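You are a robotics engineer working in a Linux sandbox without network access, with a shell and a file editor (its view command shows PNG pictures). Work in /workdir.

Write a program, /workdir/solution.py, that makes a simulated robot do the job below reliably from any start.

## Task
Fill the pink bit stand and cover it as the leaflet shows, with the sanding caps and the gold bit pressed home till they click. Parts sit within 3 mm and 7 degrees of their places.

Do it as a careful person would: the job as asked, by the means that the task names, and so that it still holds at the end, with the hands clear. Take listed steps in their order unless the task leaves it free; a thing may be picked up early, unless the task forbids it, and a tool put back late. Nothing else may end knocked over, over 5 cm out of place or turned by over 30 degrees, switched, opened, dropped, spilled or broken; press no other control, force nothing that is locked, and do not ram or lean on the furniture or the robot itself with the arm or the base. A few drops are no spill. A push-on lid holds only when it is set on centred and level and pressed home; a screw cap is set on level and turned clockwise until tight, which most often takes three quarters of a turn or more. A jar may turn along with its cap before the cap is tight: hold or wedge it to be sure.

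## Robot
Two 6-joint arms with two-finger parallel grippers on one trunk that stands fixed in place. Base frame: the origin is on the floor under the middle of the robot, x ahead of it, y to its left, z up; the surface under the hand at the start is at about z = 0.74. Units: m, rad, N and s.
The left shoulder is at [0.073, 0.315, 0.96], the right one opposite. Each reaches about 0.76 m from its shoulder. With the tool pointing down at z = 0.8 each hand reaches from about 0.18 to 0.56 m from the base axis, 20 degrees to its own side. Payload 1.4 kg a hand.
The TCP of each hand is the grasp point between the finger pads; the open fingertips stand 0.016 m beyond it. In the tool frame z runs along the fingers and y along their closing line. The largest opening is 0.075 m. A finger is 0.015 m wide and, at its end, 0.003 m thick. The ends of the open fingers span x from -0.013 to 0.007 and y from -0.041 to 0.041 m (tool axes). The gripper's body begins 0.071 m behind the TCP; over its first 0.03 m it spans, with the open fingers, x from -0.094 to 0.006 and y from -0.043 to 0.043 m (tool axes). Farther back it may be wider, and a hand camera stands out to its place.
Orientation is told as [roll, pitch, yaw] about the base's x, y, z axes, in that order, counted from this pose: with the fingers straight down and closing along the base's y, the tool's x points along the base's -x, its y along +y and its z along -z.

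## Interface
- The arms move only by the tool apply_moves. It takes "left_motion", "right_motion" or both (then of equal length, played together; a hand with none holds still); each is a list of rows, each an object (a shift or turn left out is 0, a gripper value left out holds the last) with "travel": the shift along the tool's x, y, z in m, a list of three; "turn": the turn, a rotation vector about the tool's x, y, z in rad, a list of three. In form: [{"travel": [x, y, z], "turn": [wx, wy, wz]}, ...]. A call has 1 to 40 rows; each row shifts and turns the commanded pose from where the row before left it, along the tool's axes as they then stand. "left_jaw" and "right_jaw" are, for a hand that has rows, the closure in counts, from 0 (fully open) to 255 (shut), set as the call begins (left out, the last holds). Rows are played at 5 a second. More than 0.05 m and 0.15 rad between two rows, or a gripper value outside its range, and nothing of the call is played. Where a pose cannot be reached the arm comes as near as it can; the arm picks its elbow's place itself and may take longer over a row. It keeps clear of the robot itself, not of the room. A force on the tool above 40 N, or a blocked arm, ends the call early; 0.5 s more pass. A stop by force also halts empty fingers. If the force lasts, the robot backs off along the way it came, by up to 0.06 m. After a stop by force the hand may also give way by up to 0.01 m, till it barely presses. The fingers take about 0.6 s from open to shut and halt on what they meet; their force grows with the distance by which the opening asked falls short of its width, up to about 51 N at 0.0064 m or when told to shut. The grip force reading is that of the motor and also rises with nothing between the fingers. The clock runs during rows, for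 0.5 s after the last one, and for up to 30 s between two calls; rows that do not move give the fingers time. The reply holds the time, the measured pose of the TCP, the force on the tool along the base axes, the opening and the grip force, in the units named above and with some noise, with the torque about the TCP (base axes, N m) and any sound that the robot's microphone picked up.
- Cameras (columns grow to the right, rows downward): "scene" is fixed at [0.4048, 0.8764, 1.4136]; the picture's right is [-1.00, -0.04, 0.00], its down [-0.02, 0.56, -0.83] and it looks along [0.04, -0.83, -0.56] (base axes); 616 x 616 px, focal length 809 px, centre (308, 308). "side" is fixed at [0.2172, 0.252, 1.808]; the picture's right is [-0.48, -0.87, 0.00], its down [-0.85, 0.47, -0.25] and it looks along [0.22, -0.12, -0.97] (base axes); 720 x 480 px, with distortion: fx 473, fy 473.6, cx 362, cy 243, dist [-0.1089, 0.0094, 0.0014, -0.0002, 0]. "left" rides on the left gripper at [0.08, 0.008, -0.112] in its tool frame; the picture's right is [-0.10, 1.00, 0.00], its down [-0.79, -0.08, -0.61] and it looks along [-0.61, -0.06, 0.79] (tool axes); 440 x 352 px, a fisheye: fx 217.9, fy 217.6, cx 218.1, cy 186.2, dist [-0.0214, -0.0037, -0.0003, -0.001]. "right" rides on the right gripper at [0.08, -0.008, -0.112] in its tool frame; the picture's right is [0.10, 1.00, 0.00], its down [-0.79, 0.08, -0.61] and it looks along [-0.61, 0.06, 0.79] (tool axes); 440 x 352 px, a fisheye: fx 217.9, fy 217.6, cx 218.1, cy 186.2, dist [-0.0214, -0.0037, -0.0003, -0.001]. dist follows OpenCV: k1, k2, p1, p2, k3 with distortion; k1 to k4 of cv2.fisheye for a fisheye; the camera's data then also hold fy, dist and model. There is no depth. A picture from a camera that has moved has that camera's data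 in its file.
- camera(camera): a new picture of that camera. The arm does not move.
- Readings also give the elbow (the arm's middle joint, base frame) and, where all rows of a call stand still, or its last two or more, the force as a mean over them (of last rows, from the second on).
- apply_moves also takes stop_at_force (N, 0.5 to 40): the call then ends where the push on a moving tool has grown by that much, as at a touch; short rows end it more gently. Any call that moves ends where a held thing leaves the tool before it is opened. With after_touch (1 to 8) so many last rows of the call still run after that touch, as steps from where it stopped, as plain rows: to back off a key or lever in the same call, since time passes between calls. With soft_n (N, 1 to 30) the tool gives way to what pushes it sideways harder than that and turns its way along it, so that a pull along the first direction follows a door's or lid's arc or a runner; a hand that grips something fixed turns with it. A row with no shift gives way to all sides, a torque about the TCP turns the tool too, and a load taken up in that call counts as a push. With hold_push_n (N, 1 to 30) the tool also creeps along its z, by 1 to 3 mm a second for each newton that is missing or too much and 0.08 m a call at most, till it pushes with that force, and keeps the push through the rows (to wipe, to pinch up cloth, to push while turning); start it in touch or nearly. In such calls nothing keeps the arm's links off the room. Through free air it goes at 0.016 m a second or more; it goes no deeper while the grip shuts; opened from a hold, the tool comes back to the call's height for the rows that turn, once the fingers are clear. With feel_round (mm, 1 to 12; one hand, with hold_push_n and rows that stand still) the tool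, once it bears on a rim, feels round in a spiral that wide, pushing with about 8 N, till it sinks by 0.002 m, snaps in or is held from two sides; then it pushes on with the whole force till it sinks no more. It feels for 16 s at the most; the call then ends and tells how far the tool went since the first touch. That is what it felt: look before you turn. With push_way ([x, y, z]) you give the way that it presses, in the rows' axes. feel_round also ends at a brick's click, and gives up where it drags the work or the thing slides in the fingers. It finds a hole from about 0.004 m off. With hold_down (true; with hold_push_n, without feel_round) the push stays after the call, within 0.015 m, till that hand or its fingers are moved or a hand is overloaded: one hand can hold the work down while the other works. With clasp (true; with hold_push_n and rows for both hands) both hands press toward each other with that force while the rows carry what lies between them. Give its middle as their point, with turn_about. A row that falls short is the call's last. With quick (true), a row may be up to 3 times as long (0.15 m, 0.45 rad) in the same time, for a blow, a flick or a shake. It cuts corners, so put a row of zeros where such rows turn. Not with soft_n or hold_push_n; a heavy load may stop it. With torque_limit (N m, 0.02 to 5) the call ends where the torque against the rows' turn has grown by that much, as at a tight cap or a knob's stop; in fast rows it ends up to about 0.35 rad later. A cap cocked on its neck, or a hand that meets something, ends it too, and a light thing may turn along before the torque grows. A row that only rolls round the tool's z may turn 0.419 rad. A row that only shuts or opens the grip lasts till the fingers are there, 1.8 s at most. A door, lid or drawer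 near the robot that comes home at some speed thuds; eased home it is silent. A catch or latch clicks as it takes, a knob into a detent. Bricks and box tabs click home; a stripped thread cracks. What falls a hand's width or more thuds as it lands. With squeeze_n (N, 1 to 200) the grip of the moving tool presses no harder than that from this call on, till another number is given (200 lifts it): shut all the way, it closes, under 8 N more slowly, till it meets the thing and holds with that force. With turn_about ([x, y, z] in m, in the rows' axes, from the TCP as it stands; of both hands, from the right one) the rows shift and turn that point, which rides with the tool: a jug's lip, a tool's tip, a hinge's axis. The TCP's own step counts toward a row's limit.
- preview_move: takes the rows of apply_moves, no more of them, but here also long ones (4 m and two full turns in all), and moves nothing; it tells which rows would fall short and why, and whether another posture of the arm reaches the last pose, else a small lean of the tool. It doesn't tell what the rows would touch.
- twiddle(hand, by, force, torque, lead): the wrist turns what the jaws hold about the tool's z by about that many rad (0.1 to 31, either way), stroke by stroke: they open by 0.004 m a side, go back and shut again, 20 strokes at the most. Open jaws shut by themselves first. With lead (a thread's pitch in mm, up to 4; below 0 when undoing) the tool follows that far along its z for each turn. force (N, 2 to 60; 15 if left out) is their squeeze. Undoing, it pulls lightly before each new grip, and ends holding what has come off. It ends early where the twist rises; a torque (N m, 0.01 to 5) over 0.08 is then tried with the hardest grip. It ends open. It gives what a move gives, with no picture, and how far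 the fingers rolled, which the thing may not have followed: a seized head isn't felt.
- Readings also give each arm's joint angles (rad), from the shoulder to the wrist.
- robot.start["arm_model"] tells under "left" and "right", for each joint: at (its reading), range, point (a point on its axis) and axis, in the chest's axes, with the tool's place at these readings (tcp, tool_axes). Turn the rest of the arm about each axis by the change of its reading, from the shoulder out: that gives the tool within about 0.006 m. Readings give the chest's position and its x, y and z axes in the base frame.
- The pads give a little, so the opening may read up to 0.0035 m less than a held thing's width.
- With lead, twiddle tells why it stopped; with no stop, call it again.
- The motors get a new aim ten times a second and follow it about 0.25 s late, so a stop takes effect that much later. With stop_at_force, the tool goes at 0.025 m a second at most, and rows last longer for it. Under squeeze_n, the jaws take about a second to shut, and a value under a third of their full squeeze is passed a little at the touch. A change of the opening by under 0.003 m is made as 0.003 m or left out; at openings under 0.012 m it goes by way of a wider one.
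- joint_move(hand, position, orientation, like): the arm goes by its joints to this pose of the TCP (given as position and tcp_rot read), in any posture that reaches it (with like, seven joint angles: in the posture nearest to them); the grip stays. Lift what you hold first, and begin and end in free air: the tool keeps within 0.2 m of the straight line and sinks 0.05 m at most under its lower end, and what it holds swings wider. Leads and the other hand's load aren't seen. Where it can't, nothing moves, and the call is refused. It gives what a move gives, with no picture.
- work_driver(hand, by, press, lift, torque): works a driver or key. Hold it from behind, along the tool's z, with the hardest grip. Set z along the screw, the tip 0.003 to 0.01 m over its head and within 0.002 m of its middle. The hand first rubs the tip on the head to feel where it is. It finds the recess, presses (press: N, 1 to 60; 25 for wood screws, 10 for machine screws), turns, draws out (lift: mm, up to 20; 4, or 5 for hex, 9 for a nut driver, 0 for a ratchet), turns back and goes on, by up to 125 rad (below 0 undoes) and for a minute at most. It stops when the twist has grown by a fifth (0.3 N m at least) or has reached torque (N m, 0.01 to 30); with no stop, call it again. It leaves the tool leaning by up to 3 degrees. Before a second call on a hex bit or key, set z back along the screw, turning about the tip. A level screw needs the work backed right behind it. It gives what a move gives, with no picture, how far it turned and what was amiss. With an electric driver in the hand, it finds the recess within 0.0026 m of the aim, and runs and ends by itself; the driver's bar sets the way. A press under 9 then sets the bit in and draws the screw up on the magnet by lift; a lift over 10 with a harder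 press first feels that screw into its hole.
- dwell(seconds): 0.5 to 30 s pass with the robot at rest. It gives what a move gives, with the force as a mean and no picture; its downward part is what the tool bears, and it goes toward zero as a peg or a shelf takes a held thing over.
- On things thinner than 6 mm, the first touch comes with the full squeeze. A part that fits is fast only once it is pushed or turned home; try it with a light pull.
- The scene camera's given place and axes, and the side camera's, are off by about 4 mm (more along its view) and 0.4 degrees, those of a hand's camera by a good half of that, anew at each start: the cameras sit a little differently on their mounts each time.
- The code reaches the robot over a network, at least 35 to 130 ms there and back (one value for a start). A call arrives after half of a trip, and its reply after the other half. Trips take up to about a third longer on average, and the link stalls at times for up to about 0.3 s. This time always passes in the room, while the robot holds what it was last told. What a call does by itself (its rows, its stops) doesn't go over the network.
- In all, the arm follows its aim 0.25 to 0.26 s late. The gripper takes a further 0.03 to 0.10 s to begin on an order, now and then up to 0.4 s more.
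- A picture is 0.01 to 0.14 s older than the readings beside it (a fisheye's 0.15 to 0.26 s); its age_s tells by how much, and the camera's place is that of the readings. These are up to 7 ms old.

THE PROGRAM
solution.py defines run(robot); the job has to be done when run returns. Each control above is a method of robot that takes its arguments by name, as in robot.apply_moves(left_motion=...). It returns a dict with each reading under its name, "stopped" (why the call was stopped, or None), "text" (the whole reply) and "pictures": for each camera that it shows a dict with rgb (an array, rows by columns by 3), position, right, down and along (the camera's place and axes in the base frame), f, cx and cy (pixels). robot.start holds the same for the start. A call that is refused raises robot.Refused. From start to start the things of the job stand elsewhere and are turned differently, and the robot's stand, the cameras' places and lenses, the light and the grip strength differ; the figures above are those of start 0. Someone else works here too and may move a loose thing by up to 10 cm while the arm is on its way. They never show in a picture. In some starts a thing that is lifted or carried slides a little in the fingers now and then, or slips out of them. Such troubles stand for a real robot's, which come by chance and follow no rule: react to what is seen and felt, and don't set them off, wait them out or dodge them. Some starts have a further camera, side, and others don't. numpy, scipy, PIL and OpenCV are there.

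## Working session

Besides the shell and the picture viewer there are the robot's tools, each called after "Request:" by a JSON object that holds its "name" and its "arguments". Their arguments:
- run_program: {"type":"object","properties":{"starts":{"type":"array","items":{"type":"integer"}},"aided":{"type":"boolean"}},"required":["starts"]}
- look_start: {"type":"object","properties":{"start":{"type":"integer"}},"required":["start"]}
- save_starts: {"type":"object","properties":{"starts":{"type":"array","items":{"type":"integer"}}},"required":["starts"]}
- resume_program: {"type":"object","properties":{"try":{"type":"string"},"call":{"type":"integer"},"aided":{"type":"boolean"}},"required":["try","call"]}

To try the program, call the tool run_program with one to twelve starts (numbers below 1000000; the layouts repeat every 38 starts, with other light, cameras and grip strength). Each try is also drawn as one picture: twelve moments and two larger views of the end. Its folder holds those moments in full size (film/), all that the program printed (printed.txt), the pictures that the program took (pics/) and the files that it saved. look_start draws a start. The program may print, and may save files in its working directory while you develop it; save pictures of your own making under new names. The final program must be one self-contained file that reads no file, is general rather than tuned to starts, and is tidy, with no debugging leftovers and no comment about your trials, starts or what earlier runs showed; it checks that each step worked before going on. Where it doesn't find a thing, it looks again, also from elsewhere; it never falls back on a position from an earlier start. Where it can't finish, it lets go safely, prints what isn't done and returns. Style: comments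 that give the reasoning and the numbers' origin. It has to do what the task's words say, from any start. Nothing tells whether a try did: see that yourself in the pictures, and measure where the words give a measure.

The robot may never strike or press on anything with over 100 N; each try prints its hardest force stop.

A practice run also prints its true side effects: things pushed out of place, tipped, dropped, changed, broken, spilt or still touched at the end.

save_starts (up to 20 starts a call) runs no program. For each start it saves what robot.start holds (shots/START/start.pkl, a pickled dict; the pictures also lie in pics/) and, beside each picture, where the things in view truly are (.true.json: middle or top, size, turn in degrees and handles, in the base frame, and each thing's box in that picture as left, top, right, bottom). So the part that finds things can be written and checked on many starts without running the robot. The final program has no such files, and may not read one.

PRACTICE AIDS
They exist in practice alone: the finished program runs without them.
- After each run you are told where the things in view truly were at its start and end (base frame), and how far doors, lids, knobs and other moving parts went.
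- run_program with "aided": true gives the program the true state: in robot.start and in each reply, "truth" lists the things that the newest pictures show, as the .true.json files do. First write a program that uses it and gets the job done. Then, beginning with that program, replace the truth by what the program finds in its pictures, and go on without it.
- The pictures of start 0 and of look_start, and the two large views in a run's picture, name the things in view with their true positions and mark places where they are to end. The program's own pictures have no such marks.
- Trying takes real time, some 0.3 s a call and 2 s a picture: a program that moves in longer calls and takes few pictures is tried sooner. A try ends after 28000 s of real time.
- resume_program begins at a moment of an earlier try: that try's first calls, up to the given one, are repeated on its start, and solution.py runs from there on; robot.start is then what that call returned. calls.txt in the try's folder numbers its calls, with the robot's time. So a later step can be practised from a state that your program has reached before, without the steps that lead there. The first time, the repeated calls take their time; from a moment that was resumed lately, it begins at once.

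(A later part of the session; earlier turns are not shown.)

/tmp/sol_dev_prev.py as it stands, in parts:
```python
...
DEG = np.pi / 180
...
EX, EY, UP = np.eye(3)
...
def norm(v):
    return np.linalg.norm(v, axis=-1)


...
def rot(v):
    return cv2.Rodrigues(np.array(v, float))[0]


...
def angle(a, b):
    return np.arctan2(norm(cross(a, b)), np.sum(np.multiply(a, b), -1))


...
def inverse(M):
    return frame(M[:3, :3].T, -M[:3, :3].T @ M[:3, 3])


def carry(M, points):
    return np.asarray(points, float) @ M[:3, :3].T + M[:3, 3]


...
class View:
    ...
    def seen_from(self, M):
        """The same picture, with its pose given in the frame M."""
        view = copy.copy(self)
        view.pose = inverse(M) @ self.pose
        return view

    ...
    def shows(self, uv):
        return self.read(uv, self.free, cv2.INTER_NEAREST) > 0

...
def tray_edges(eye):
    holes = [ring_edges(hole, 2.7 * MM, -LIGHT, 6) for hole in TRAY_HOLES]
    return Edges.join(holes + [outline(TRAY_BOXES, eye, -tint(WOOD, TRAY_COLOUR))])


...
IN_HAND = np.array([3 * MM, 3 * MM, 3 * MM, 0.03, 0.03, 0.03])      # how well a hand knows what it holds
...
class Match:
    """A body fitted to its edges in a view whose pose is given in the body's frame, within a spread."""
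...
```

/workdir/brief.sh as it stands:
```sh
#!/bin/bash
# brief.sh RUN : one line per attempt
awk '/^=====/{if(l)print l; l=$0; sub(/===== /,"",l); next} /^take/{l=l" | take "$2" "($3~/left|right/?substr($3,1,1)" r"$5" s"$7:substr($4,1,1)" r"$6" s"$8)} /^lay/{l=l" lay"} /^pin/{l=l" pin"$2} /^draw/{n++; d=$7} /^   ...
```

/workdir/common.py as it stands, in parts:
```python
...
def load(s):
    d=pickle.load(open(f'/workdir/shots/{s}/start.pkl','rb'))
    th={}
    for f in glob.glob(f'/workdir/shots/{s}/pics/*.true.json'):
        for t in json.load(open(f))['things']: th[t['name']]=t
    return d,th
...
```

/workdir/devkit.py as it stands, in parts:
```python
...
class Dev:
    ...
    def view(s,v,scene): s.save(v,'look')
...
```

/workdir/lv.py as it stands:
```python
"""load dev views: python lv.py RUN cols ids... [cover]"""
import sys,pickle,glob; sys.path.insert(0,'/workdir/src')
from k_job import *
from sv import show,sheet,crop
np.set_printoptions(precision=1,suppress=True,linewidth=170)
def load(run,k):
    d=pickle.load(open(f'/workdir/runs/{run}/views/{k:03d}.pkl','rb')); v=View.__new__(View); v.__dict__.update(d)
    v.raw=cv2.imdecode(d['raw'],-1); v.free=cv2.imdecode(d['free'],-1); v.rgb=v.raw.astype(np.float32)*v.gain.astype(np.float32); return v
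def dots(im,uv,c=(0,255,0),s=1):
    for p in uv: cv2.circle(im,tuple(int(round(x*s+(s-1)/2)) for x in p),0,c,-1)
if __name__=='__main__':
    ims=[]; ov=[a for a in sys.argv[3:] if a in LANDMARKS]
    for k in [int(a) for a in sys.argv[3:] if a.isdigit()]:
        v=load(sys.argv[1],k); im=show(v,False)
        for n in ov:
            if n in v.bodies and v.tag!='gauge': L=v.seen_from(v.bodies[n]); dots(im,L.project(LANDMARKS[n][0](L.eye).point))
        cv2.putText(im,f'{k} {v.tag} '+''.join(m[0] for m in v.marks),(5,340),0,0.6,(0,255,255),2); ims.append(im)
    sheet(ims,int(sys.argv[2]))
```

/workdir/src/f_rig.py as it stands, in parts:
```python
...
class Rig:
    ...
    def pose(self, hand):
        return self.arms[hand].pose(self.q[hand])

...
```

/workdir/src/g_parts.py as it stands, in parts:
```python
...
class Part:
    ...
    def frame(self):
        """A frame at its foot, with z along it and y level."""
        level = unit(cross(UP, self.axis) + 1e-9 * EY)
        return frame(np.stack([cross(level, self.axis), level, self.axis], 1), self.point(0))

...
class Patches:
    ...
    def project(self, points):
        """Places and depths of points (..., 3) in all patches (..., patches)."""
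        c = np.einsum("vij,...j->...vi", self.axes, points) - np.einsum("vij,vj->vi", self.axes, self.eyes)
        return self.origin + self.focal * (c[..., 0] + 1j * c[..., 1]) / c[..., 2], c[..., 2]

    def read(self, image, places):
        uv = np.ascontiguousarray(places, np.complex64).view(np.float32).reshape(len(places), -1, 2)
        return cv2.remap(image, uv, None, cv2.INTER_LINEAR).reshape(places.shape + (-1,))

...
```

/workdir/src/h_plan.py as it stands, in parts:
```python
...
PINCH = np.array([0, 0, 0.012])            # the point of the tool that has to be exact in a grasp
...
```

View /workdir/view/a.png

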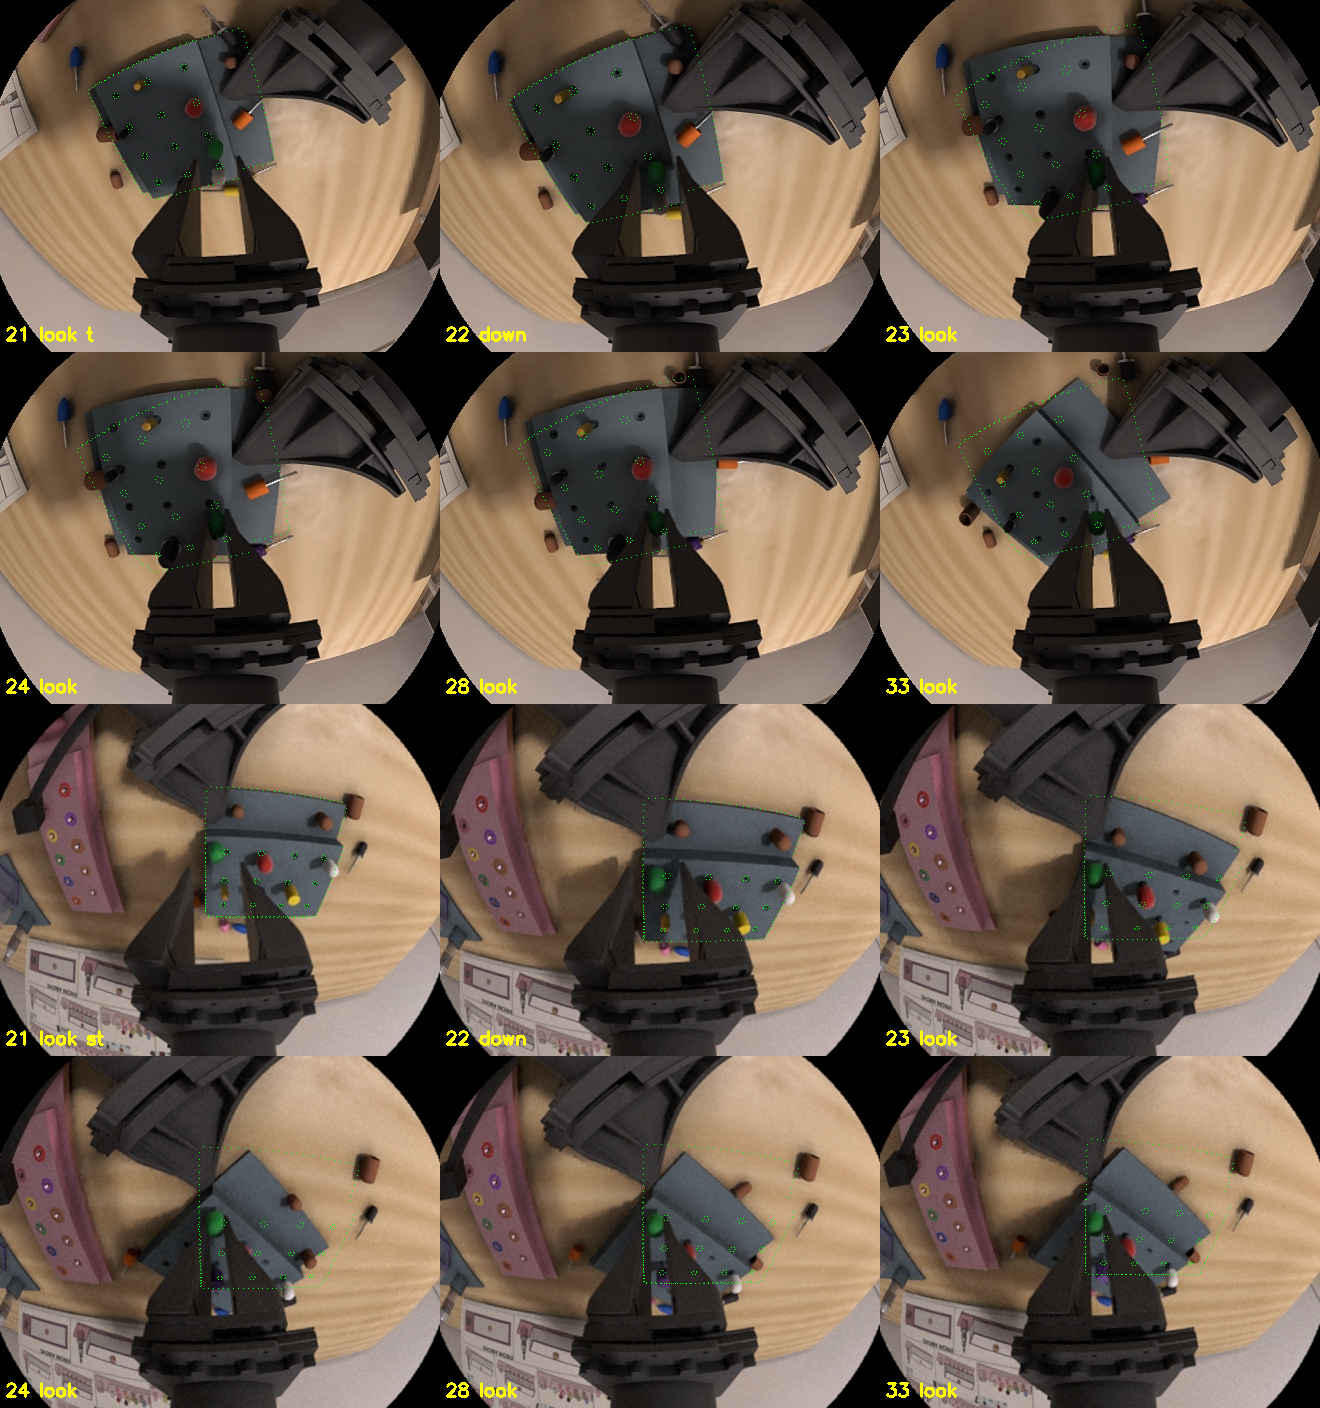

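```bash
cd /workdir; cat > t_tray.py <<'E'
import sys,glob,pickle,numpy as np
for r in sorted(sum((glob.glob('runs/'+a+'_*') for a in sys.argv[1:]),[])):
    fs=sorted(glob.glob(r+'/views/*.pkl'))
    if len(fs)<20: continue
    a=pickle.load(open(fs[15],'rb'))['bodies'].get('tray'); b=pickle.load(open(fs[-1],'rb'))['bodies'].get('tray')
    if a is None: continue
    M=np.linalg.inv(a)@b; print(r,'moved',round(np.linalg.norm(M[:2,3])*1000),'turn',round(np.degrees(np.arctan2(M[1,0],M[0,0]))),'draws',open(r+'/log.txt').read().count('\npin '))
E
python t_tray.py 044 045; ls runs/045_start21; cat runs/045_start21/printed.txt | tail -5
```

```text
runs/044_start10 moved 25 turn 1 draws 1
runs/044_start12 moved 27 turn 40 draws 2
runs/044_start13 moved 19 turn 4 draws 1
runs/044_start14 moved 36 turn 17 draws 1
runs/044_start16 moved 4 turn -1 draws 0
runs/044_start17 moved 1 turn -1 draws 0
runs/044_start2 moved 14 turn 2 draws 1
runs/044_start23 moved 8 turn 2 draws 0
runs/044_start28 moved 8 turn -6 draws 2
runs/044_start3 moved 48 turn 8 draws 3
runs/044_start35 moved 69 turn -3 draws 5
runs/044_start5 moved 19 turn 0 draws 1
runs/045_start12 moved 437 turn 3 draws 4
runs/045_start18 moved 13 turn -3 draws 0
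runs/045_start19 moved 3 turn -1 draws 0
runs/045_start20 moved 11 turn -13 draws 1
runs/045_start21 moved 13 turn 41 draws 4
runs/045_start22 moved 17 turn -2 draws 0
runs/045_start23 moved 0 turn 0 draws 0
runs/045_start24 moved 105 turn -6 draws 2
runs/045_start25 moved 4 turn 1 draws 0
runs/045_start3 moved 0 turn 0 draws 1
runs/045_start4 moved 23 turn 3 draws 1
runs/045_start6 moved 12 turn 1 draws 3
calls.txt
film
film.png
log.txt
pics
printed.txt
solution.py
views
Setback: the tray is not to be seen
All is in its place.
t 3299 cpu 214 calls 1593 views 487
```

```bash
cd /workdir; cat > t_sight.py <<'E'
import builtins,time
class D:
    def __getattr__(s,n): return lambda *a,**k: None
builtins.DEV=D()
from lv import *
def sight(view,guess,pivot):
    best=0.33,None
    for turn in sorted(np.arange(-48,49,6)*DEG,key=abs):
        local=view.seen_from(frame(rot(UP*turn),pivot)@frame(None,-pivot)@guess)
        edges=tray_edges(local.eye)
        if local.shows(local.project(edges.point)).sum()>=25:
            match=Match(local,edges,np.diag(IN_HAND**2))
            if match.share>best[0]: best=match.share,view.pose@match.seen
            if best[0]>0.5: break
    return best
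for run in sys.argv[1:]:
    L=open(f'runs/{run}/log.txt').read().splitlines(); last=None; g=None
    for i,l in enumerate(L):
        if l.startswith('  [v'): last=int(l.split()[0][2:])
        if l.startswith('width'): g=None; print(run,l)
        if l.startswith('draw'):
            v=load(run,last); g=v.bodies['tray'] if g is None else g
            t=time.time(); s,M=sight(v,g,carry(v.poses[v.camera],PINCH))
            if M is not None:
                g=M; B=inverse(v.bodies['tray'])@M; p=carry(inverse(v.bodies['tray']),carry(v.poses[v.camera],PINCH))
                print('  ',last,round(s,2),'turn',round(np.degrees(np.arctan2(B[1,0],B[0,0]))),'tilt',round(angle(M[:3,2],UP)/DEG,1),'z',round(M[2,3]*1000-740,1),round(time.time()-t,2),'old',L[i-1].split()[2])
            else: print('  ',last,'unseen',round(time.time()-t,2))
E
OMP_NUM_THREADS=1 python t_sight.py 045_start21 045_start12 | grep -v "^045" | awk '{printf "%s | ", $0; if(NR%2==0)print ""}'
```

```text
   23 0.55 turn -14 tilt 1.3 z 0.1 0.05 old 0.14 |    24 0.53 turn -14 tilt 1.5 z -0.1 0.01 old 0.14 | 
   25 0.55 turn -14 tilt 1.3 z 0.4 0.01 old 0.14 |    26 0.5 turn -13 tilt 1.6 z 0.3 0.01 old 0.21 | 
   27 0.55 turn -12 tilt 1.2 z 0.9 0.01 old 0.15 |    28 0.55 turn -10 tilt 1.0 z 0.7 0.01 old 0.2 | 
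   29 0.53 turn -8 tilt 1.5 z 0.5 0.01 old 0.19 |    30 0.66 turn 14 tilt 1.2 z 1.7 0.07 old 0.13 | 
   31 0.65 turn 22 tilt 1.6 z 2.5 0.01 old 0.14 |    32 0.7 turn 22 tilt 1.1 z 3.1 0.01 old 0.13 | 
   33 0.71 turn 22 tilt 0.7 z 1.6 0.01 old 0.14 |    100 0.77 turn 0 tilt 0.3 z 0.1 0.01 old 0.78 | 
   101 0.78 turn 0 tilt 0.2 z 0.5 0.01 old 0.76 |    102 0.8 turn 0 tilt 0.3 z 0.4 0.01 old 0.8 | 
   103 0.76 turn 0 tilt 0.4 z 0.3 0.01 old 0.76 |    104 0.78 turn 0 tilt 0.3 z 0.4 0.01 old 0.78 | 
   105 0.81 turn 0 tilt 0.1 z 0.5 0.01 old 0.79 |    106 0.8 turn 0 tilt 0.2 z 0.9 0.01 old 0.8 | 
   107 0.81 turn 0 tilt 0.1 z 0.5 0.01 old 0.8 |    108 0.83 turn 0 tilt 0.2 z 0.7 0.01 old 0.84 | 
   109 0.77 turn 0 tilt 0.4 z 0.6 0.01 old 0.78 |    162 0.58 turn -1 tilt 0.5 z 0.5 0.01 old 0.59 | 
   163 0.55 turn -1 tilt 0.5 z 0.8 0.01 old 0.58 |    164 0.6 turn -1 tilt 0.6 z 0.7 0.01 old 0.6 | 
   165 0.6 turn -1 tilt 0.4 z 1.2 0.01 old 0.59 |    166 0.6 turn -1 tilt 0.7 z 1.0 0.01 old 0.6 | 
   167 0.61 turn -1 tilt 0.5 z 1.1 0.01 old 0.59 |    168 0.62 turn -1 tilt 0.4 z 1.1 0.01 old 0.61 | 
   169 0.6 turn -1 tilt 0.3 z 1.0 0.01 old 0.64 |    170 0.65 turn -1 tilt 0.5 z 0.8 0.01 old 0.65 | 
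   171 0.61 turn -1 tilt 0.7 z 1.1 0.01 old 0.61 |    172 0.65 turn -1 tilt 0.6 z 1.2 0.01 old 0.65 | 
   184 0.74 turn 0 tilt 0.7 z -0.4 0.01 old 0.74 |    185 0.64 turn 0 tilt 1.2 z -0.3 0.01 old 0.62 | 
   186 0.61 turn 0 tilt 0.7 z 0.3 0.01 old 0.58 |    187 0.65 turn 0 tilt 0.8 z 0.2 0.01 old 0.65 | 
   188 0.69 turn 0 tilt 0.5 z -0.1 0.01 old 0.72 |    189 0.73 turn 0 tilt 0.3 z -0.1 0.01 old 0.72 | 
   190 0.73 turn 0 tilt 0.4 z 0.1 0.01 old 0.71 |    191 0.78 turn 0 tilt 0.7 z 0.0 0.01 old 0.79 | 
   192 0.69 turn 0 tilt 0.4 z 0.2 0.01 old 0.69 |    193 0.73 turn 0 tilt 0.3 z 0.2 0.01 old 0.76 | 
   23 0.57 turn -15 tilt 0.2 z 0.1 0.02 old 0.23 |    24 0.56 turn -43 tilt 0.7 z -0.4 0.07 old 0.14 | 
   25 0.53 turn -41 tilt 0.5 z -0.3 0.01 old 0.15 |    26 0.51 turn -39 tilt 0.5 z -0.6 0.01 old 0.16 | 
   27 0.54 turn -38 tilt 0.6 z -0.6 0.01 old 0.21 |    28 0.52 turn -37 tilt 0.4 z -0.1 0.01 old 0.18 | 
   29 0.54 turn -37 tilt 0.4 z 0.1 0.01 old 0.18 |    30 0.53 turn -38 tilt 0.6 z 0.4 0.01 old 0.18 | 
   31 0.51 turn -38 tilt 1.3 z 1.9 0.02 old 0.18 |    32 0.49 turn -38 tilt 1.1 z 2.2 0.14 old 0.21 | 
   33 0.51 turn -37 tilt 2.1 z 2.9 0.01 old 0.22 |    326 unseen 0.13 | 
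   327 unseen 0.14 |    328 unseen 0.13 | 
   329 unseen 0.14 |    330 unseen 0.14 | 
   331 unseen 0.15 |    332 unseen 0.14 | 
   333 unseen 0.14 |    334 unseen 0.14 | 
   335 unseen 0.14 |    430 0.34 turn 1 tilt 3.4 z 1.7 0.14 old 0.34 | 
   431 0.36 turn 1 tilt 3.9 z 1.7 0.14 old 0.36 |    432 0.36 turn 1 tilt 4.4 z 1.4 0.13 old 0.36 | 
   433 0.35 turn 1 tilt 4.5 z 2.3 0.14 old 0.34 |    434 0.35 turn 0 tilt 3.7 z 1.5 0.13 old 0.34 | 
   435 unseen 0.13 |    436 0.35 turn 1 tilt 3.4 z 1.8 0.13 old 0.34 | 
   437 0.35 turn 0 tilt 3.0 z 1.8 0.13 old 0.35 |    438 0.35 turn 0 tilt 2.7 z 2.0 0.13 old 0.34 | 
   439 0.34 turn 0 tilt 2.6 z 1.8 0.13 old 0.34 |    489 unseen 0.13 | 
   490 unseen 0.13 |    491 unseen 0.14 | 
   492 unseen 0.13 |    493 0.35 turn 2 tilt 3.6 z -8.1 0.13 old 0.35 | 
   494 0.36 turn 1 tilt 2.6 z -9.8 0.13 old 0.36 |    495 0.38 turn 2 tilt 4.5 z -8.9 0.13 old 0.38 | 
```

```bash
cd /workdir; grep -n -E "fit small cap|^take small cap|^recheck|^width|SETBACK|===== " runs/045_start25/log.txt | awk '/small cap 1/{p=1} p' | cut -c1-150 | head -70; cat runs/04[45]_*/log.txt | grep "^  fit" | sed -E 's/.* m([0-9.]+) .*/\1/' | awk '{h[int($1*20)]++} END{for(i=5;i<22;i++)printf "%.2f:%d ", i/20, h[i]}'
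```

```text
329:===== small cap 1 t 1091.8
333:  fit small cap m0.65 [403, 61, 753] [0.0, 0.0, 1.0] err [-1.8 -1.1 -0.3] tilt 0
336:take small cap right risk 0.33 slant -4 w 9.6 open 24 z [0.05, -0.04, -1.0] foot [-1.   0.  20.1] h [9.3]
338:recheck 0.38 1.0 [-0.  -0.4  0. ] ['tray']
341:width 9.0 planned 9.6
356:!!!!! SETBACK the small cap is not in its place
357:===== small cap 2 t 1187.2
361:  fit small cap m0.51 [471, -40, 768] [-0.28, -0.09, 0.96] err [ 0.4  0.2 -1.2] tilt 0
363:take small cap right risk 0.32 slant 2 w 9.6 open 34 z [0.28, 0.11, -0.95] foot [-0.3  0.  20. ] h [18.7]
365:recheck 0.43 1.0 [-0.4 -1.2  0. ] ['stand', 'tray']
368:width 9.0 planned 9.6
383:!!!!! SETBACK the small cap is not in its place
384:===== large cap 1 t 1261.9
392:recheck 0.54 1.0 [ 0.4 -0.   0. ] ['tray']
395:width 15.1 planned 15.6
414:===== medium cap 1 t 1361.1
422:recheck 0.46 1.0 [-0.4  0.4  0. ] ['tray']
425:width 18.7 planned 19.0
428:===== medium cap 2 t 1410.3
436:recheck 0.5 1.0 [-0. -0.  0.] ['tray']
439:width 11.9 planned 12.6
461:===== small cap 3 t 1500.2
465:  fit small cap m0.53 [471, -50, 767] [0.0, 0.0, 1.0] err [-0.5 -0.1 -2.3] tilt 0
467:take small cap right risk 0.34 slant 9 w 9.6 open 30 z [0.12, -0.09, -0.99] foot [ 1.1  0.  20.9] h [23.5]
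469:recheck 0.65 1.0 [ 0.8 -0.8  0. ] ['stand', 'tray']
472:width 9.0 planned 9.6
487:!!!!! SETBACK the small cap is not in its place
488:===== small cap 4 t 1584.3
492:  fit small cap m0.35 [462, -88, 768] [0.33, -0.2, 0.92] err [-13.8 -31.6  -1. ] tilt 0
494:take small cap right risk 0.39 slant -15 w 9.6 open 27 z [-0.16, 0.02, -0.99] foot [-3.2  0.  20.9] h [23.2]
496:recheck 0.13 1.0 [-1.2  1.2  0. ] ['stand', 'tray']
499:width 11.9 planned 9.6
550:!!!!! SETBACK the small cap is not in its place
551:===== small cap 5 t 1750.9
555:  fit small cap m0.56 [310, 37, 767] [0.0, 0.0, 1.0] err [-134.9  247.5   21.8] tilt 90
557:take small cap left risk 0.35 slant 11 w 9.6 open 34 z [-0.14, -0.11, -0.98] foot [ 2.9  0.  20.8] h [23.5]
559:recheck 0.42 1.0 [-0.8 -1.6  0. ] ['stand', 'tray']
562:width 22.0 planned 9.6
563:!!!!! SETBACK the fingers did not close on the small cap
564:===== small cap 6 t 1797.1
568:  fit small cap m0.56 [312, 37, 765] [-0.57, 0.81, 0.16] err [-132.7  247.9   20.3] tilt 90
570:take small cap right risk 0.51 slant 78 w 9.6 open 34 z [-0.0, -0.03, -1.0] foot [15.1  0.  15.2] h [22.4]
572:recheck 0.28 1.0 [0.8 0.8 0. ] ['stand', 'tray']
575:width 11.9 planned 9.6
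578:===== small cap 7 t 1850.6
582:  fit small cap m0.52 [309, -246, 748] [0.04, -0.88, 0.47] err [-135.9  -35.4    2.7] tilt 90
584:take small cap right risk 0.33 slant 25 w 9.6 open 33 z [-0.03, 0.6, -0.8] foot [ 3.8  0.  20. ] h [3.4]
586:recheck 0.48 1.0 [-0.   0.4  0. ] ['stand']
589:width 12.2 planned 9.6
604:!!!!! SETBACK the small cap is not in its place
605:===== small cap 8 t 1938.6
609:  fit small cap m0.37 [286, -3, 767] [0.0, 0.0, 1.0] err [-158.8  207.2   21.7] tilt 90
611:take small cap right risk 0.33 slant -2 w 9.6 open 26 z [-0.01, -0.03, -1.0] foot [-0.8  0.  20.9] h [24.2]
613:recheck 0.06 1.0 [2.4 0.8 0. ] ['stand', 'tray']
614:!!!!! SETBACK the small cap is no longer where it was
615:===== small cap 9 t 1977.1
627:  fit small cap m0.39 [293, 13, 767] [0.0, 0.0, 1.0] err [-151.8  223.1   21.7] tilt 90
631:  fit small cap m0.31 [290, 9, 764] [-0.95, 0.3, -0.0] err [-155.   219.9   19.2] tilt 90
633:take small cap left risk 0.44 slant -142 w 14.6 open 29 z [0.0, -0.0, -1.0] foot [-0.3  7.3 13.2] h [21.4]
635:recheck 0.42 1.0 [-0.  -0.4  0. ] ['stand', 'tray']
638:width 15.1 planned 14.6
641:===== purple 1 t 2079.0
649:recheck 0.71 1.0 [-0.8  0.4  0. ] ['tray']
652:width 10.8 planned 12.0
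662:===== red 1 t 2148.4
684:  fit small cap m0.38 [302, 311, 748] [0.86, -0.15, 0.49] err [-143.   521.5    2.8] tilt 90
697:  fit small cap m0.45 [298, 311, 747] [0.0, 0.0, 1.0] err [-146.6  521.6    2.3] tilt 90
721:recheck 0.59 1.0 [-0.8 -0.8  0. ] []
724:width 11.5 planned 13.0
727:===== red 2 t 2437.1
0.25:1 0.30:36 0.35:37 0.40:43 0.45:70 0.50:135 0.55:172 0.60:264 0.65:226 0.70:181 0.75:147 0.80:109 0.85:30 0.90:2 0.95:0 1.00:0 1.05:0 
```

```bash
cd /workdir; sed -n 110,260p src/c_marks.py; ./brief.sh 045_start21 | cut -c1-150
```

```text
    edges = Edges.join(found)
    return edges.only(np.all([box.entry(eye, edges.point) > 1 for box in (CUP_BOX, STAND_BOXES[1])], 0))


def tray_edges(eye):
    holes = [ring_edges(hole, 2.7 * MM, -LIGHT, 6) for hole in TRAY_HOLES]
    return Edges.join(holes + [outline(TRAY_BOXES, eye, -tint(WOOD, TRAY_COLOUR))])


def plate_edges(eye):
    return outline([PLATE_BOX], eye, -tint(WOOD, TRAY_COLOUR), step=6 * MM)


def cover_edges(eye):
    """Both sides of each bar of the upper frame. The lower one hardly shows against the stand."""
    bars, corners = [], COVER_RIM * np.array([(1, 1, 1), (-1, 1, 1), (-1, -1, 1), (1, -1, 1)])
    for a, b in zip(corners, np.roll(corners, 1, 0)):
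        p = a + np.linspace(0.06, 0.94, int(norm(b - a) / 0.006) + 2)[:, None] * (b - a)
        sideways = unit(cross(b - a, p - eye))
        half = 1.5 * MM * np.abs(sideways).sum(1, keepdims=True)       # a bar is 3 mm square
        bars += [Edges(p + side * half * sideways, unit(b - a), side * sideways, PURPLE) for side in (-1, 1)]
    return Edges.join(bars)


def finger_edges():
    """Outline of the wide open fingers (tool frame), as the hand's own camera sees it. The corners
    (mm; y from the pad outward) are a mean over pictures with many different mounts."""
    inner = [(-8.5, 0, 10), (-15.5, 0.3, 4), (-22.7, 0.7, -4), (-29.2, 1, -12), (-37.4, 1.5, -22), (-46.7, 2, -33)]
    outer = [(6.2, 3.1, 12), (6.3, 4.6, 4), (6.3, 6, -4), (6.3, 7.3, -12), (6.4, 12.2, -24), (6.4, 18.8, -40)]
    tip = [(4.9, 0.6, 16.3), (4.9, 1, 16.3)]
    edges = []
    for side in (-1, 1):
        for corners, outward in ((inner, -EY), (outer, EY), (tip, UP)):
            p = (np.array(corners) * MM + EY * WIDE_OPEN / 2) * (1, side, 1)
            edges += [Edges(p[:-1] + t * np.diff(p, axis=0), unit(np.diff(p, axis=0)), outward * (1, side, 1), -LIGHT)
                      for t in (1 / 6, 1 / 2, 5 / 6)]
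    return Edges(*Edges.join(edges).fields()[:4])        # one outline: all of it blurs alike


def edge_strengths(view, uv, normal, weight, offsets):
    """Fall of the weighted colour, per pixel, at offsets along the normals."""
    along = np.stack([-normal[:, 1], normal[:, 0]], 1)
    step = offsets[1] - offsets[0]
    pad = int(np.ceil(2.4 / step))
    u = offsets[0] + step * np.arange(-pad, len(offsets) + pad)
    line = uv[:, None] + u[None, :, None] * normal[:, None]
    colours = sum(view.read(line + k * along[:, None]) for k in (-0.8, 0, 0.8)) / 3
    profile = np.einsum("nuc,nc->nu", colours, weight)
    x = step * np.arange(-pad, pad + 1)
    kernel = -x * np.exp(-x * x / (2 * 0.8 ** 2))
    kernel /= np.sum(-x * kernel)
    return np.lib.stride_tricks.sliding_window_view(profile, len(x), 1) @ kernel


def strongest(strength, offsets):
    """Place and height of each row's peak, and whether it lies inside the row."""
    i = strength.argmax(1)
    inside = (i > 0) & (i < len(offsets) - 1)
    i = np.clip(i, 1, len(offsets) - 2)
    a, b, c = (strength[np.arange(len(i)), i + k] for k in (-1, 0, 1))
    fine = np.clip(0.5 * (a - c) / np.minimum(a - 2 * b + c, -1e-6), -1, 1)
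    return offsets[i] + fine * (offsets[1] - offsets[0]), b, inside


def find_edges(view, edges, reach):
    """Where the edges really show, within reach pixels: (which, pixel, normal, trust)."""
    uv, normal = edges.in_picture(view)
    offsets = np.arange(-reach, reach + 0.1, 0.5)
    place, height, inside = strongest(edge_strengths(view, uv, normal, edges.weight, offsets), offsets)
    uv = uv + place[:, None] * normal
    ok = inside & (height > 1.5) & view.shows(uv + 2 * normal) & view.shows(uv - 2 * normal)
    return ok, uv[ok], normal[ok], np.minimum(height[ok] / 6, 1)


def pixel_slopes(view, points, normal):
    """Change of the pixel along each normal for each of the six small motions of the points' frame."""
    uv = view.project(points)
    g = np.stack([np.sum((view.project(points + 1e-4 * e) - uv) * normal, 1) / 1e-4 for e in np.eye(3)], 1)
    return np.hstack([g, cross(points, g)])


def best_shift(view, edges, reach):
    """The shift in the picture, up to reach pixels, that puts most of the edges on real ones, and
    its votes."""
    if "slopes" not in view.shared:
        soft = cv2.GaussianBlur(view.rgb, (0, 0), 1.3)
        view.shared["slopes"] = np.concatenate([cv2.Sobel(soft, -1, 1, 0), cv2.Sobel(soft, -1, 0, 1)], 2) / 8
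    pad = 2 * reach
    slopes = cv2.copyMakeBorder(view.shared["slopes"] * view.free[..., None], *[pad] * 4, cv2.BORDER_CONSTANT)
    uv, normal = edges.in_picture(view)
    weight = -(normal[:, :, None] * edges.weight[:, None, :]).reshape(-1, 6).astype(np.float32)
    votes = np.zeros((pad + 1, pad + 1), np.float32)
    for (u, v), w in zip(np.round(uv).astype(int) + reach, weight):
        patch = slopes[max(v, 0):v + pad + 1, max(u, 0):u + pad + 1]
        if patch.shape[:2] == votes.shape:
            votes += np.clip(patch @ w, -2, 4)
    return np.array(np.unravel_index(votes.argmax(), votes.shape)[::-1]) - reach, votes.max()


def register(view, edges, spread, first=np.zeros(6), reach=4):
    """Fit a body to its edges in one picture, whose pose is given in the body's frame. spread is the
    covariance of the body's six small motions, first a guess of them. Returns the motion, its new
    covariance and for each edge point how well it agrees, from 0 to 1."""
    # More unknowns take up what points have in common: blur and shadows move a whole edge by some
    # 0.5 px, and the errors of model and lens move the whole picture by some 0.15 px.
    groups = edges.group.max() + 1
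    prior = np.diag(1 / np.array([1] * 6 + [0.15] * 2 + [0.5] * groups) ** 2)
    prior[:6, :6] = np.linalg.inv(spread)
    x = np.r_[first, np.zeros(2 + groups)]
    for width in (reach, max(reach / 2, 2.5), 2.5):
        ok, uv, normal, trust = find_edges(view.seen_from(nudge(x[:6])), edges, width)
        points, member = edges.point[ok], np.eye(groups)[edges.group[ok]]
        for tolerance in np.geomspace(width / 2, max(width / 6, 0.8), 3):
            local = view.seen_from(nudge(x[:6]))
            J = np.hstack([pixel_slopes(local, points, normal), normal, member])
            miss = np.sum((uv - local.project(points)) * normal, 1)
            left = miss - J[:, 6:] @ x[6:]
            w = trust / (1 + (left / tolerance) ** 2) / (1 + (miss / (2 * tolerance)) ** 2) ** 2 / 0.6 ** 2
            H = prior + J.T @ (J * w[:, None])
            x += np.linalg.solve(H, J.T @ (w * left) - prior @ x)
    agreeing = np.zeros(len(ok))
    agreeing[ok] = trust * (np.abs(miss) < 1.2)
    return nudge(x[:6]), np.linalg.inv(H)[:6, :6], agreeing


def stand_likeness(c):
    """Of all large things only the stand has less green than both red and blue."""
    return (c[..., 2] > 0.97 * c[..., 1]) & (c[..., 0] > 1.15 * c[..., 1])


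def tray_likeness(c):
    return (c[..., 2] > 1.05 * c[..., 0]) & (c[..., 1] > c[..., 0]) & (c[..., 1] < 130)


def filled(d):
    """Template of a footprint with a bare band round it, by the distance from its outline."""
    return (d < 0) * 1.0 - 0.5 * ((d > 0.008) & (d < 0.02))


def find_shape(pictures, height, box, template, yaws, ys):
    """Best place for a box's outline in some (view, image of votes), taken to lie at a height:
    (score, frame)."""
    step = 4 * MM
    xs, ys = np.arange(0.15, 0.85, step), np.arange(*ys, step)
    votes, shown = np.zeros((2, len(xs), len(ys)), np.float32)
    for view, image in pictures:
        uv = view.project(grid(xs, ys, TABLE + height))
        votes += view.read(uv, image.astype(np.float32)) * view.shows(uv)
        shown += view.shows(uv)
    votes /= np.maximum(shown, 1)
    cells = grid(np.arange(-60, 61) * step, np.arange(-60, 61) * step, 0)
green 1 t 91.4 | take green l r0.32 s-1 pin0.17 draw11:21.1 p seat
orange 1 t 319.2 | take orange l r0.36 s89 lay
orange 2 t 478.7 | take orange l r0.36 s54 p seat
blue 1 t 546.3 | take blue l r0.34 s-106 lay
blue 2 t 592.0 | take blue l r0.36 s52 p seat
white 1 t 662.4 | take white l r0.34 s26 pin0.18 draw10:20.7 p p seat
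yellow 1 t 860.7 | take yellow l r0.36 s-69 lay
yellow 2 t 960.4 | take yellow l r0.36 s51 p seat
pink 1 t 1026.4 | take pink l r0.33 s-90 lay
pink 2 t 1068.7 | take pink l r0.37 s55 p seat
small mandrel 1 t 1135.9 | take small l r0.43 s-15 pin0.11 draw11:21.7 p seat
large mandrel 1 t 1339.2 | take large l r0.43 s-10 pin0.14 draw10:21.1 p seat
medium mandrel 1 t 1535.7 | take medium l r0.39 s-94 lay
medium mandrel 2 t 1632.9 | take medium l r0.39 s55 p seat
small cap 1 t 1697.4 !tray is not to be seen
small cap 2 t 1917.8 | take small l r0.37 s-92 lay
medium cap 1 t 2133.9 | take medium l r0.34 s-90 lay
medium cap 2 t 2183.1 | take medium l r0.37 s53 p seat CLICK seat
large cap 1 t 2276.2 | take large l r0.31 s145 lay
large cap 2 t 2324.8 | take large l r0.35 s51 p p seat CLICK seat
small cap 3 t 2429.8 | take small l r0.42 s53 p seat CLICK seat
red 1 t 2524.0 | take red l r0.32 s30 p seat
purple 1 t 2915.2 | take purple l r0.36 s91 lay
purple 2 t 2958.7 | take purple l r0.35 s45 p seat
cover 1 t 3024.9
handpiece 1 t 3126.1 | take handpiece r r0.32 s35 p
gold 1 t 3185.4 | take gold l r0.33 s40 p CLICK seat
```

```bash
cd /workdir; sed -n 260,312p src/c_marks.py; awk '/===== small cap 1/{p=1} /===== small cap 2/{p=0} p' runs/045_start21/log.txt | grep "\[v" | awk '{printf "%s:%s%s ", $1,$3,($4=="call"?"":"-"$4)}'; echo;  awk '/===== red 1/{p=1} /===== purple 1/{p=0} p' runs/045_start21/log.txt | cut -c1-100 | awk '/\[v/{printf "%s:%s%s ", $1,$3,($4=="call"?"":"-"$4); next} {print}'
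```

```text
    cells = grid(np.arange(-60, 61) * step, np.arange(-60, 61) * step, 0)
    prism = Box(box.low - UP, box.high + UP)
    best = (-np.inf, None)
    for yaw in yaws:
        kernel = template(prism.distance(cells @ rot(UP * yaw))).astype(np.float32)
        score = cv2.filter2D(votes, -1, kernel / np.abs(kernel).sum(), borderType=cv2.BORDER_CONSTANT)
        i, j = np.unravel_index(score.argmax(), score.shape)
        if score[i, j] > best[0]:
            best = score[i, j], flat_frame(xs[i], ys[j], yaw)
    return best


def stand_guesses(view):
    """The footprint alone does not tell which end has the cup, so both ways are offered."""
    votes = 2.0 * stand_likeness(view.rgb) - 1
    score, M = find_shape([(view, votes)], 0.012, STAND_BOXES[0], filled, np.arange(0, 180, 3) * DEG, (-0.4, 0.35))
    middle = (STAND_BOXES[0].low[0] + STAND_BOXES[0].high[0]) / 2
    return [M, M @ frame(rot(UP * np.pi), (2 * middle, 0, 0))] if score > 0.3 else []


def tray_guesses(view):
    """The tray stands square to the table, on the robot's left; the like plate on the right is not it."""
    votes = 2.0 * tray_likeness(view.rgb) - 1
    score, M = find_shape([(view, votes)], 0.012, TRAY_BOXES[0], filled, np.arange(-12, 13, 3) * DEG, (-0.05, 0.5))
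    return [M] if score > 0.3 else []


def plate_guesses(view):
    """Part of the plate is seen through the cover, which makes it redder but leaves it dark."""
    c = view.rgb
    votes = 2.0 * ((c[..., 2] > 0.95 * c[..., 0]) & (c[..., 1] < 130)) - 1
    score, M = find_shape([(view, votes)], 0.006, PLATE_BOX, filled, np.arange(-24, 25, 3) * DEG, (-0.6, 0.0))
    return [M] if score > 0.3 else []


def cover_guesses(view):
    """The upper frame is the brighter and more often in sight; the cover may lean on the plate's edge."""
    purple = cv2.GaussianBlur(view.rgb @ PURPLE.astype(np.float32), (0, 0), 1)
    votes = np.clip(cv2.morphologyEx(purple, cv2.MORPH_TOPHAT, np.ones((7, 7))) / 10, 0, 1)
    score, M = find_shape([(view, cv2.GaussianBlur(votes, (0, 0), 1.5))], 0.062, COVER_BOX,
                          lambda d: (np.abs(d + MM) < 3 * MM) * 1.0, np.arange(0, 180, 3) * DEG, (-0.62, 0.35))
    return [shifted(M, UP * 4 * MM)] if score > 0.15 else []


def find_leaflet(views):
    """The leaflet, an A3 sheet, leans on a rest at the far side. It is found as the band of paper that
    begins at its lower edge; returns the frame there, or None."""
    def paper(c):
        return np.clip((c[..., 2] / (c[..., 0] + 1) - 0.75) / 0.08, -1, 1) * (c[..., 1] > 90)

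    score, M = find_shape([(view, paper(view.rgb)) for view in views], 0, Box((0, -0.21, 0), (0.6, 0.21, 0)),
                          lambda d: -np.sign(d) * (np.abs(d) < 0.016), np.arange(-16, 17, 2) * DEG, (-0.55, 0.35))
    return M if score > 0.25 else None
[v224:l-s [v225:l-s [v226:l [v227:l-s [v228:l-s [v229:l [v230:l-s [v231:l-s [v232:l-s [v233:l [v234:l [v235:l-s [v236:l-s [v237:l-s [v238:l [v239:l-s [v240:l-s [v241:l [v242:l [v243:r-s [v244:r-s [v245:l-s [v246:l [v247:r-s [v248:r-s [v249:l-s [v250:l [v251:r-s [v252:r-s [v253:l [v254:l [v255:r-s [v256:r [v257:r-s [v258:r [v259:r-s [v260:r-s [v261:r-s [v262:r [v263:r [v264:r-s [v265:r [v266:r 
===== red 1 t 2524.0
[v354:l-s [v355:l-s [v356:l [v357:l [v358:l-s [v359:l-s [v360:l-s [v361:l-s [v362:l-s [v363:l [v364:l [v365:l-s [v366:l [v367:l-s [v368:l [v369:l-s [v370:l-s [v371:l [v372:l-s [v373:r-s [v374:r-s [v375:l-s [v376:l [v377:r-s [v378:r-s [v379:l-s [v380:l [v381:r-s [v382:r-s [v383:l [v384:l [v385:r-s [v386:r [v387:r-s [v388:r-s [v389:r-s [v390:r-st   fit red m0.71 [473, 166, 778] [0.0, 0.0, 1.0] err [-0.1  1.  -1. ] tilt 3
lost gold
[v391:l [v392:l-s [v393:l-s [v394:l [v395:l [v396:l [v397:l-s [v398:l [v399:l [v400:l-s [v401:l-s [v402:l-s [v403:l-s [v404:l-s [v405:l-s [v406:l [v407:l-s [v408:l-s [v409:l-s [v410:l [v411:l-s [v412:l [v413:l-st   fit red m0.68 [472, 166, 778] [0.0, 0.0, 1.0] err [-1.5  1.5 -1. ] tilt 3
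  fit gold m0.69 [517, 165, 778] [0.0, 0.0, 1.0] 
[v414:l-t [v415:l-ts [v416:l-ts [v417:l-ts [v418:l-t [v419:l-t   fit purple m0.53 [425, 261, 746] [0.97, 0.25, 0.0] err [-1.2 -4.  -0. ] tilt 90
  fit red m0.54 [472, 162, 778] [0.0, 0.0, 1.0] err [-1.  -2.8 -1. ] tilt 3
  fit gold m0.54 [517, 161, 778] [0.0, 0.0, 1.0] 
[v420:l-t [v421:l-ts [v422:l-ts   fit red m0.70 [472, 162, 778] [0.0, 0.0, 1.0] err [-0.8 -2.8 -1. ] tilt 3
options [(np.float64(0.32), 'red', True), (np.float64(0.41), 'red', False), (np.float64(0.71), 'gold
take red left risk 0.32 slant 30 w 13.0 open 35 z [0.4, 0.29, -0.87] foot [16.   0.  35.8] h [27.4]
[v423:l-ts recheck 0.59 1.0 [-0.   0.4  0. ] ['tray', 'stand']
miss [ 0.3 -0.1  0.2] push 1.0
[v424:l width 11.6 planned 13.0
[v425:r   gauge red 0.85 foot shift [-0.8  0.   0.4] swing 2
goal risk 0.0 slant 32
[v426:l-s [v427:l-s poke [ 0.8 -0.2] [ 0.4 -0.2] [-0.1 -0.5] depth 8.2 lag 2.8 push 0.4 
[v428:l-s [v429:l-s seat red 0.66 0.54 2.55 [-0.7  0.2 -1.6] 2
```

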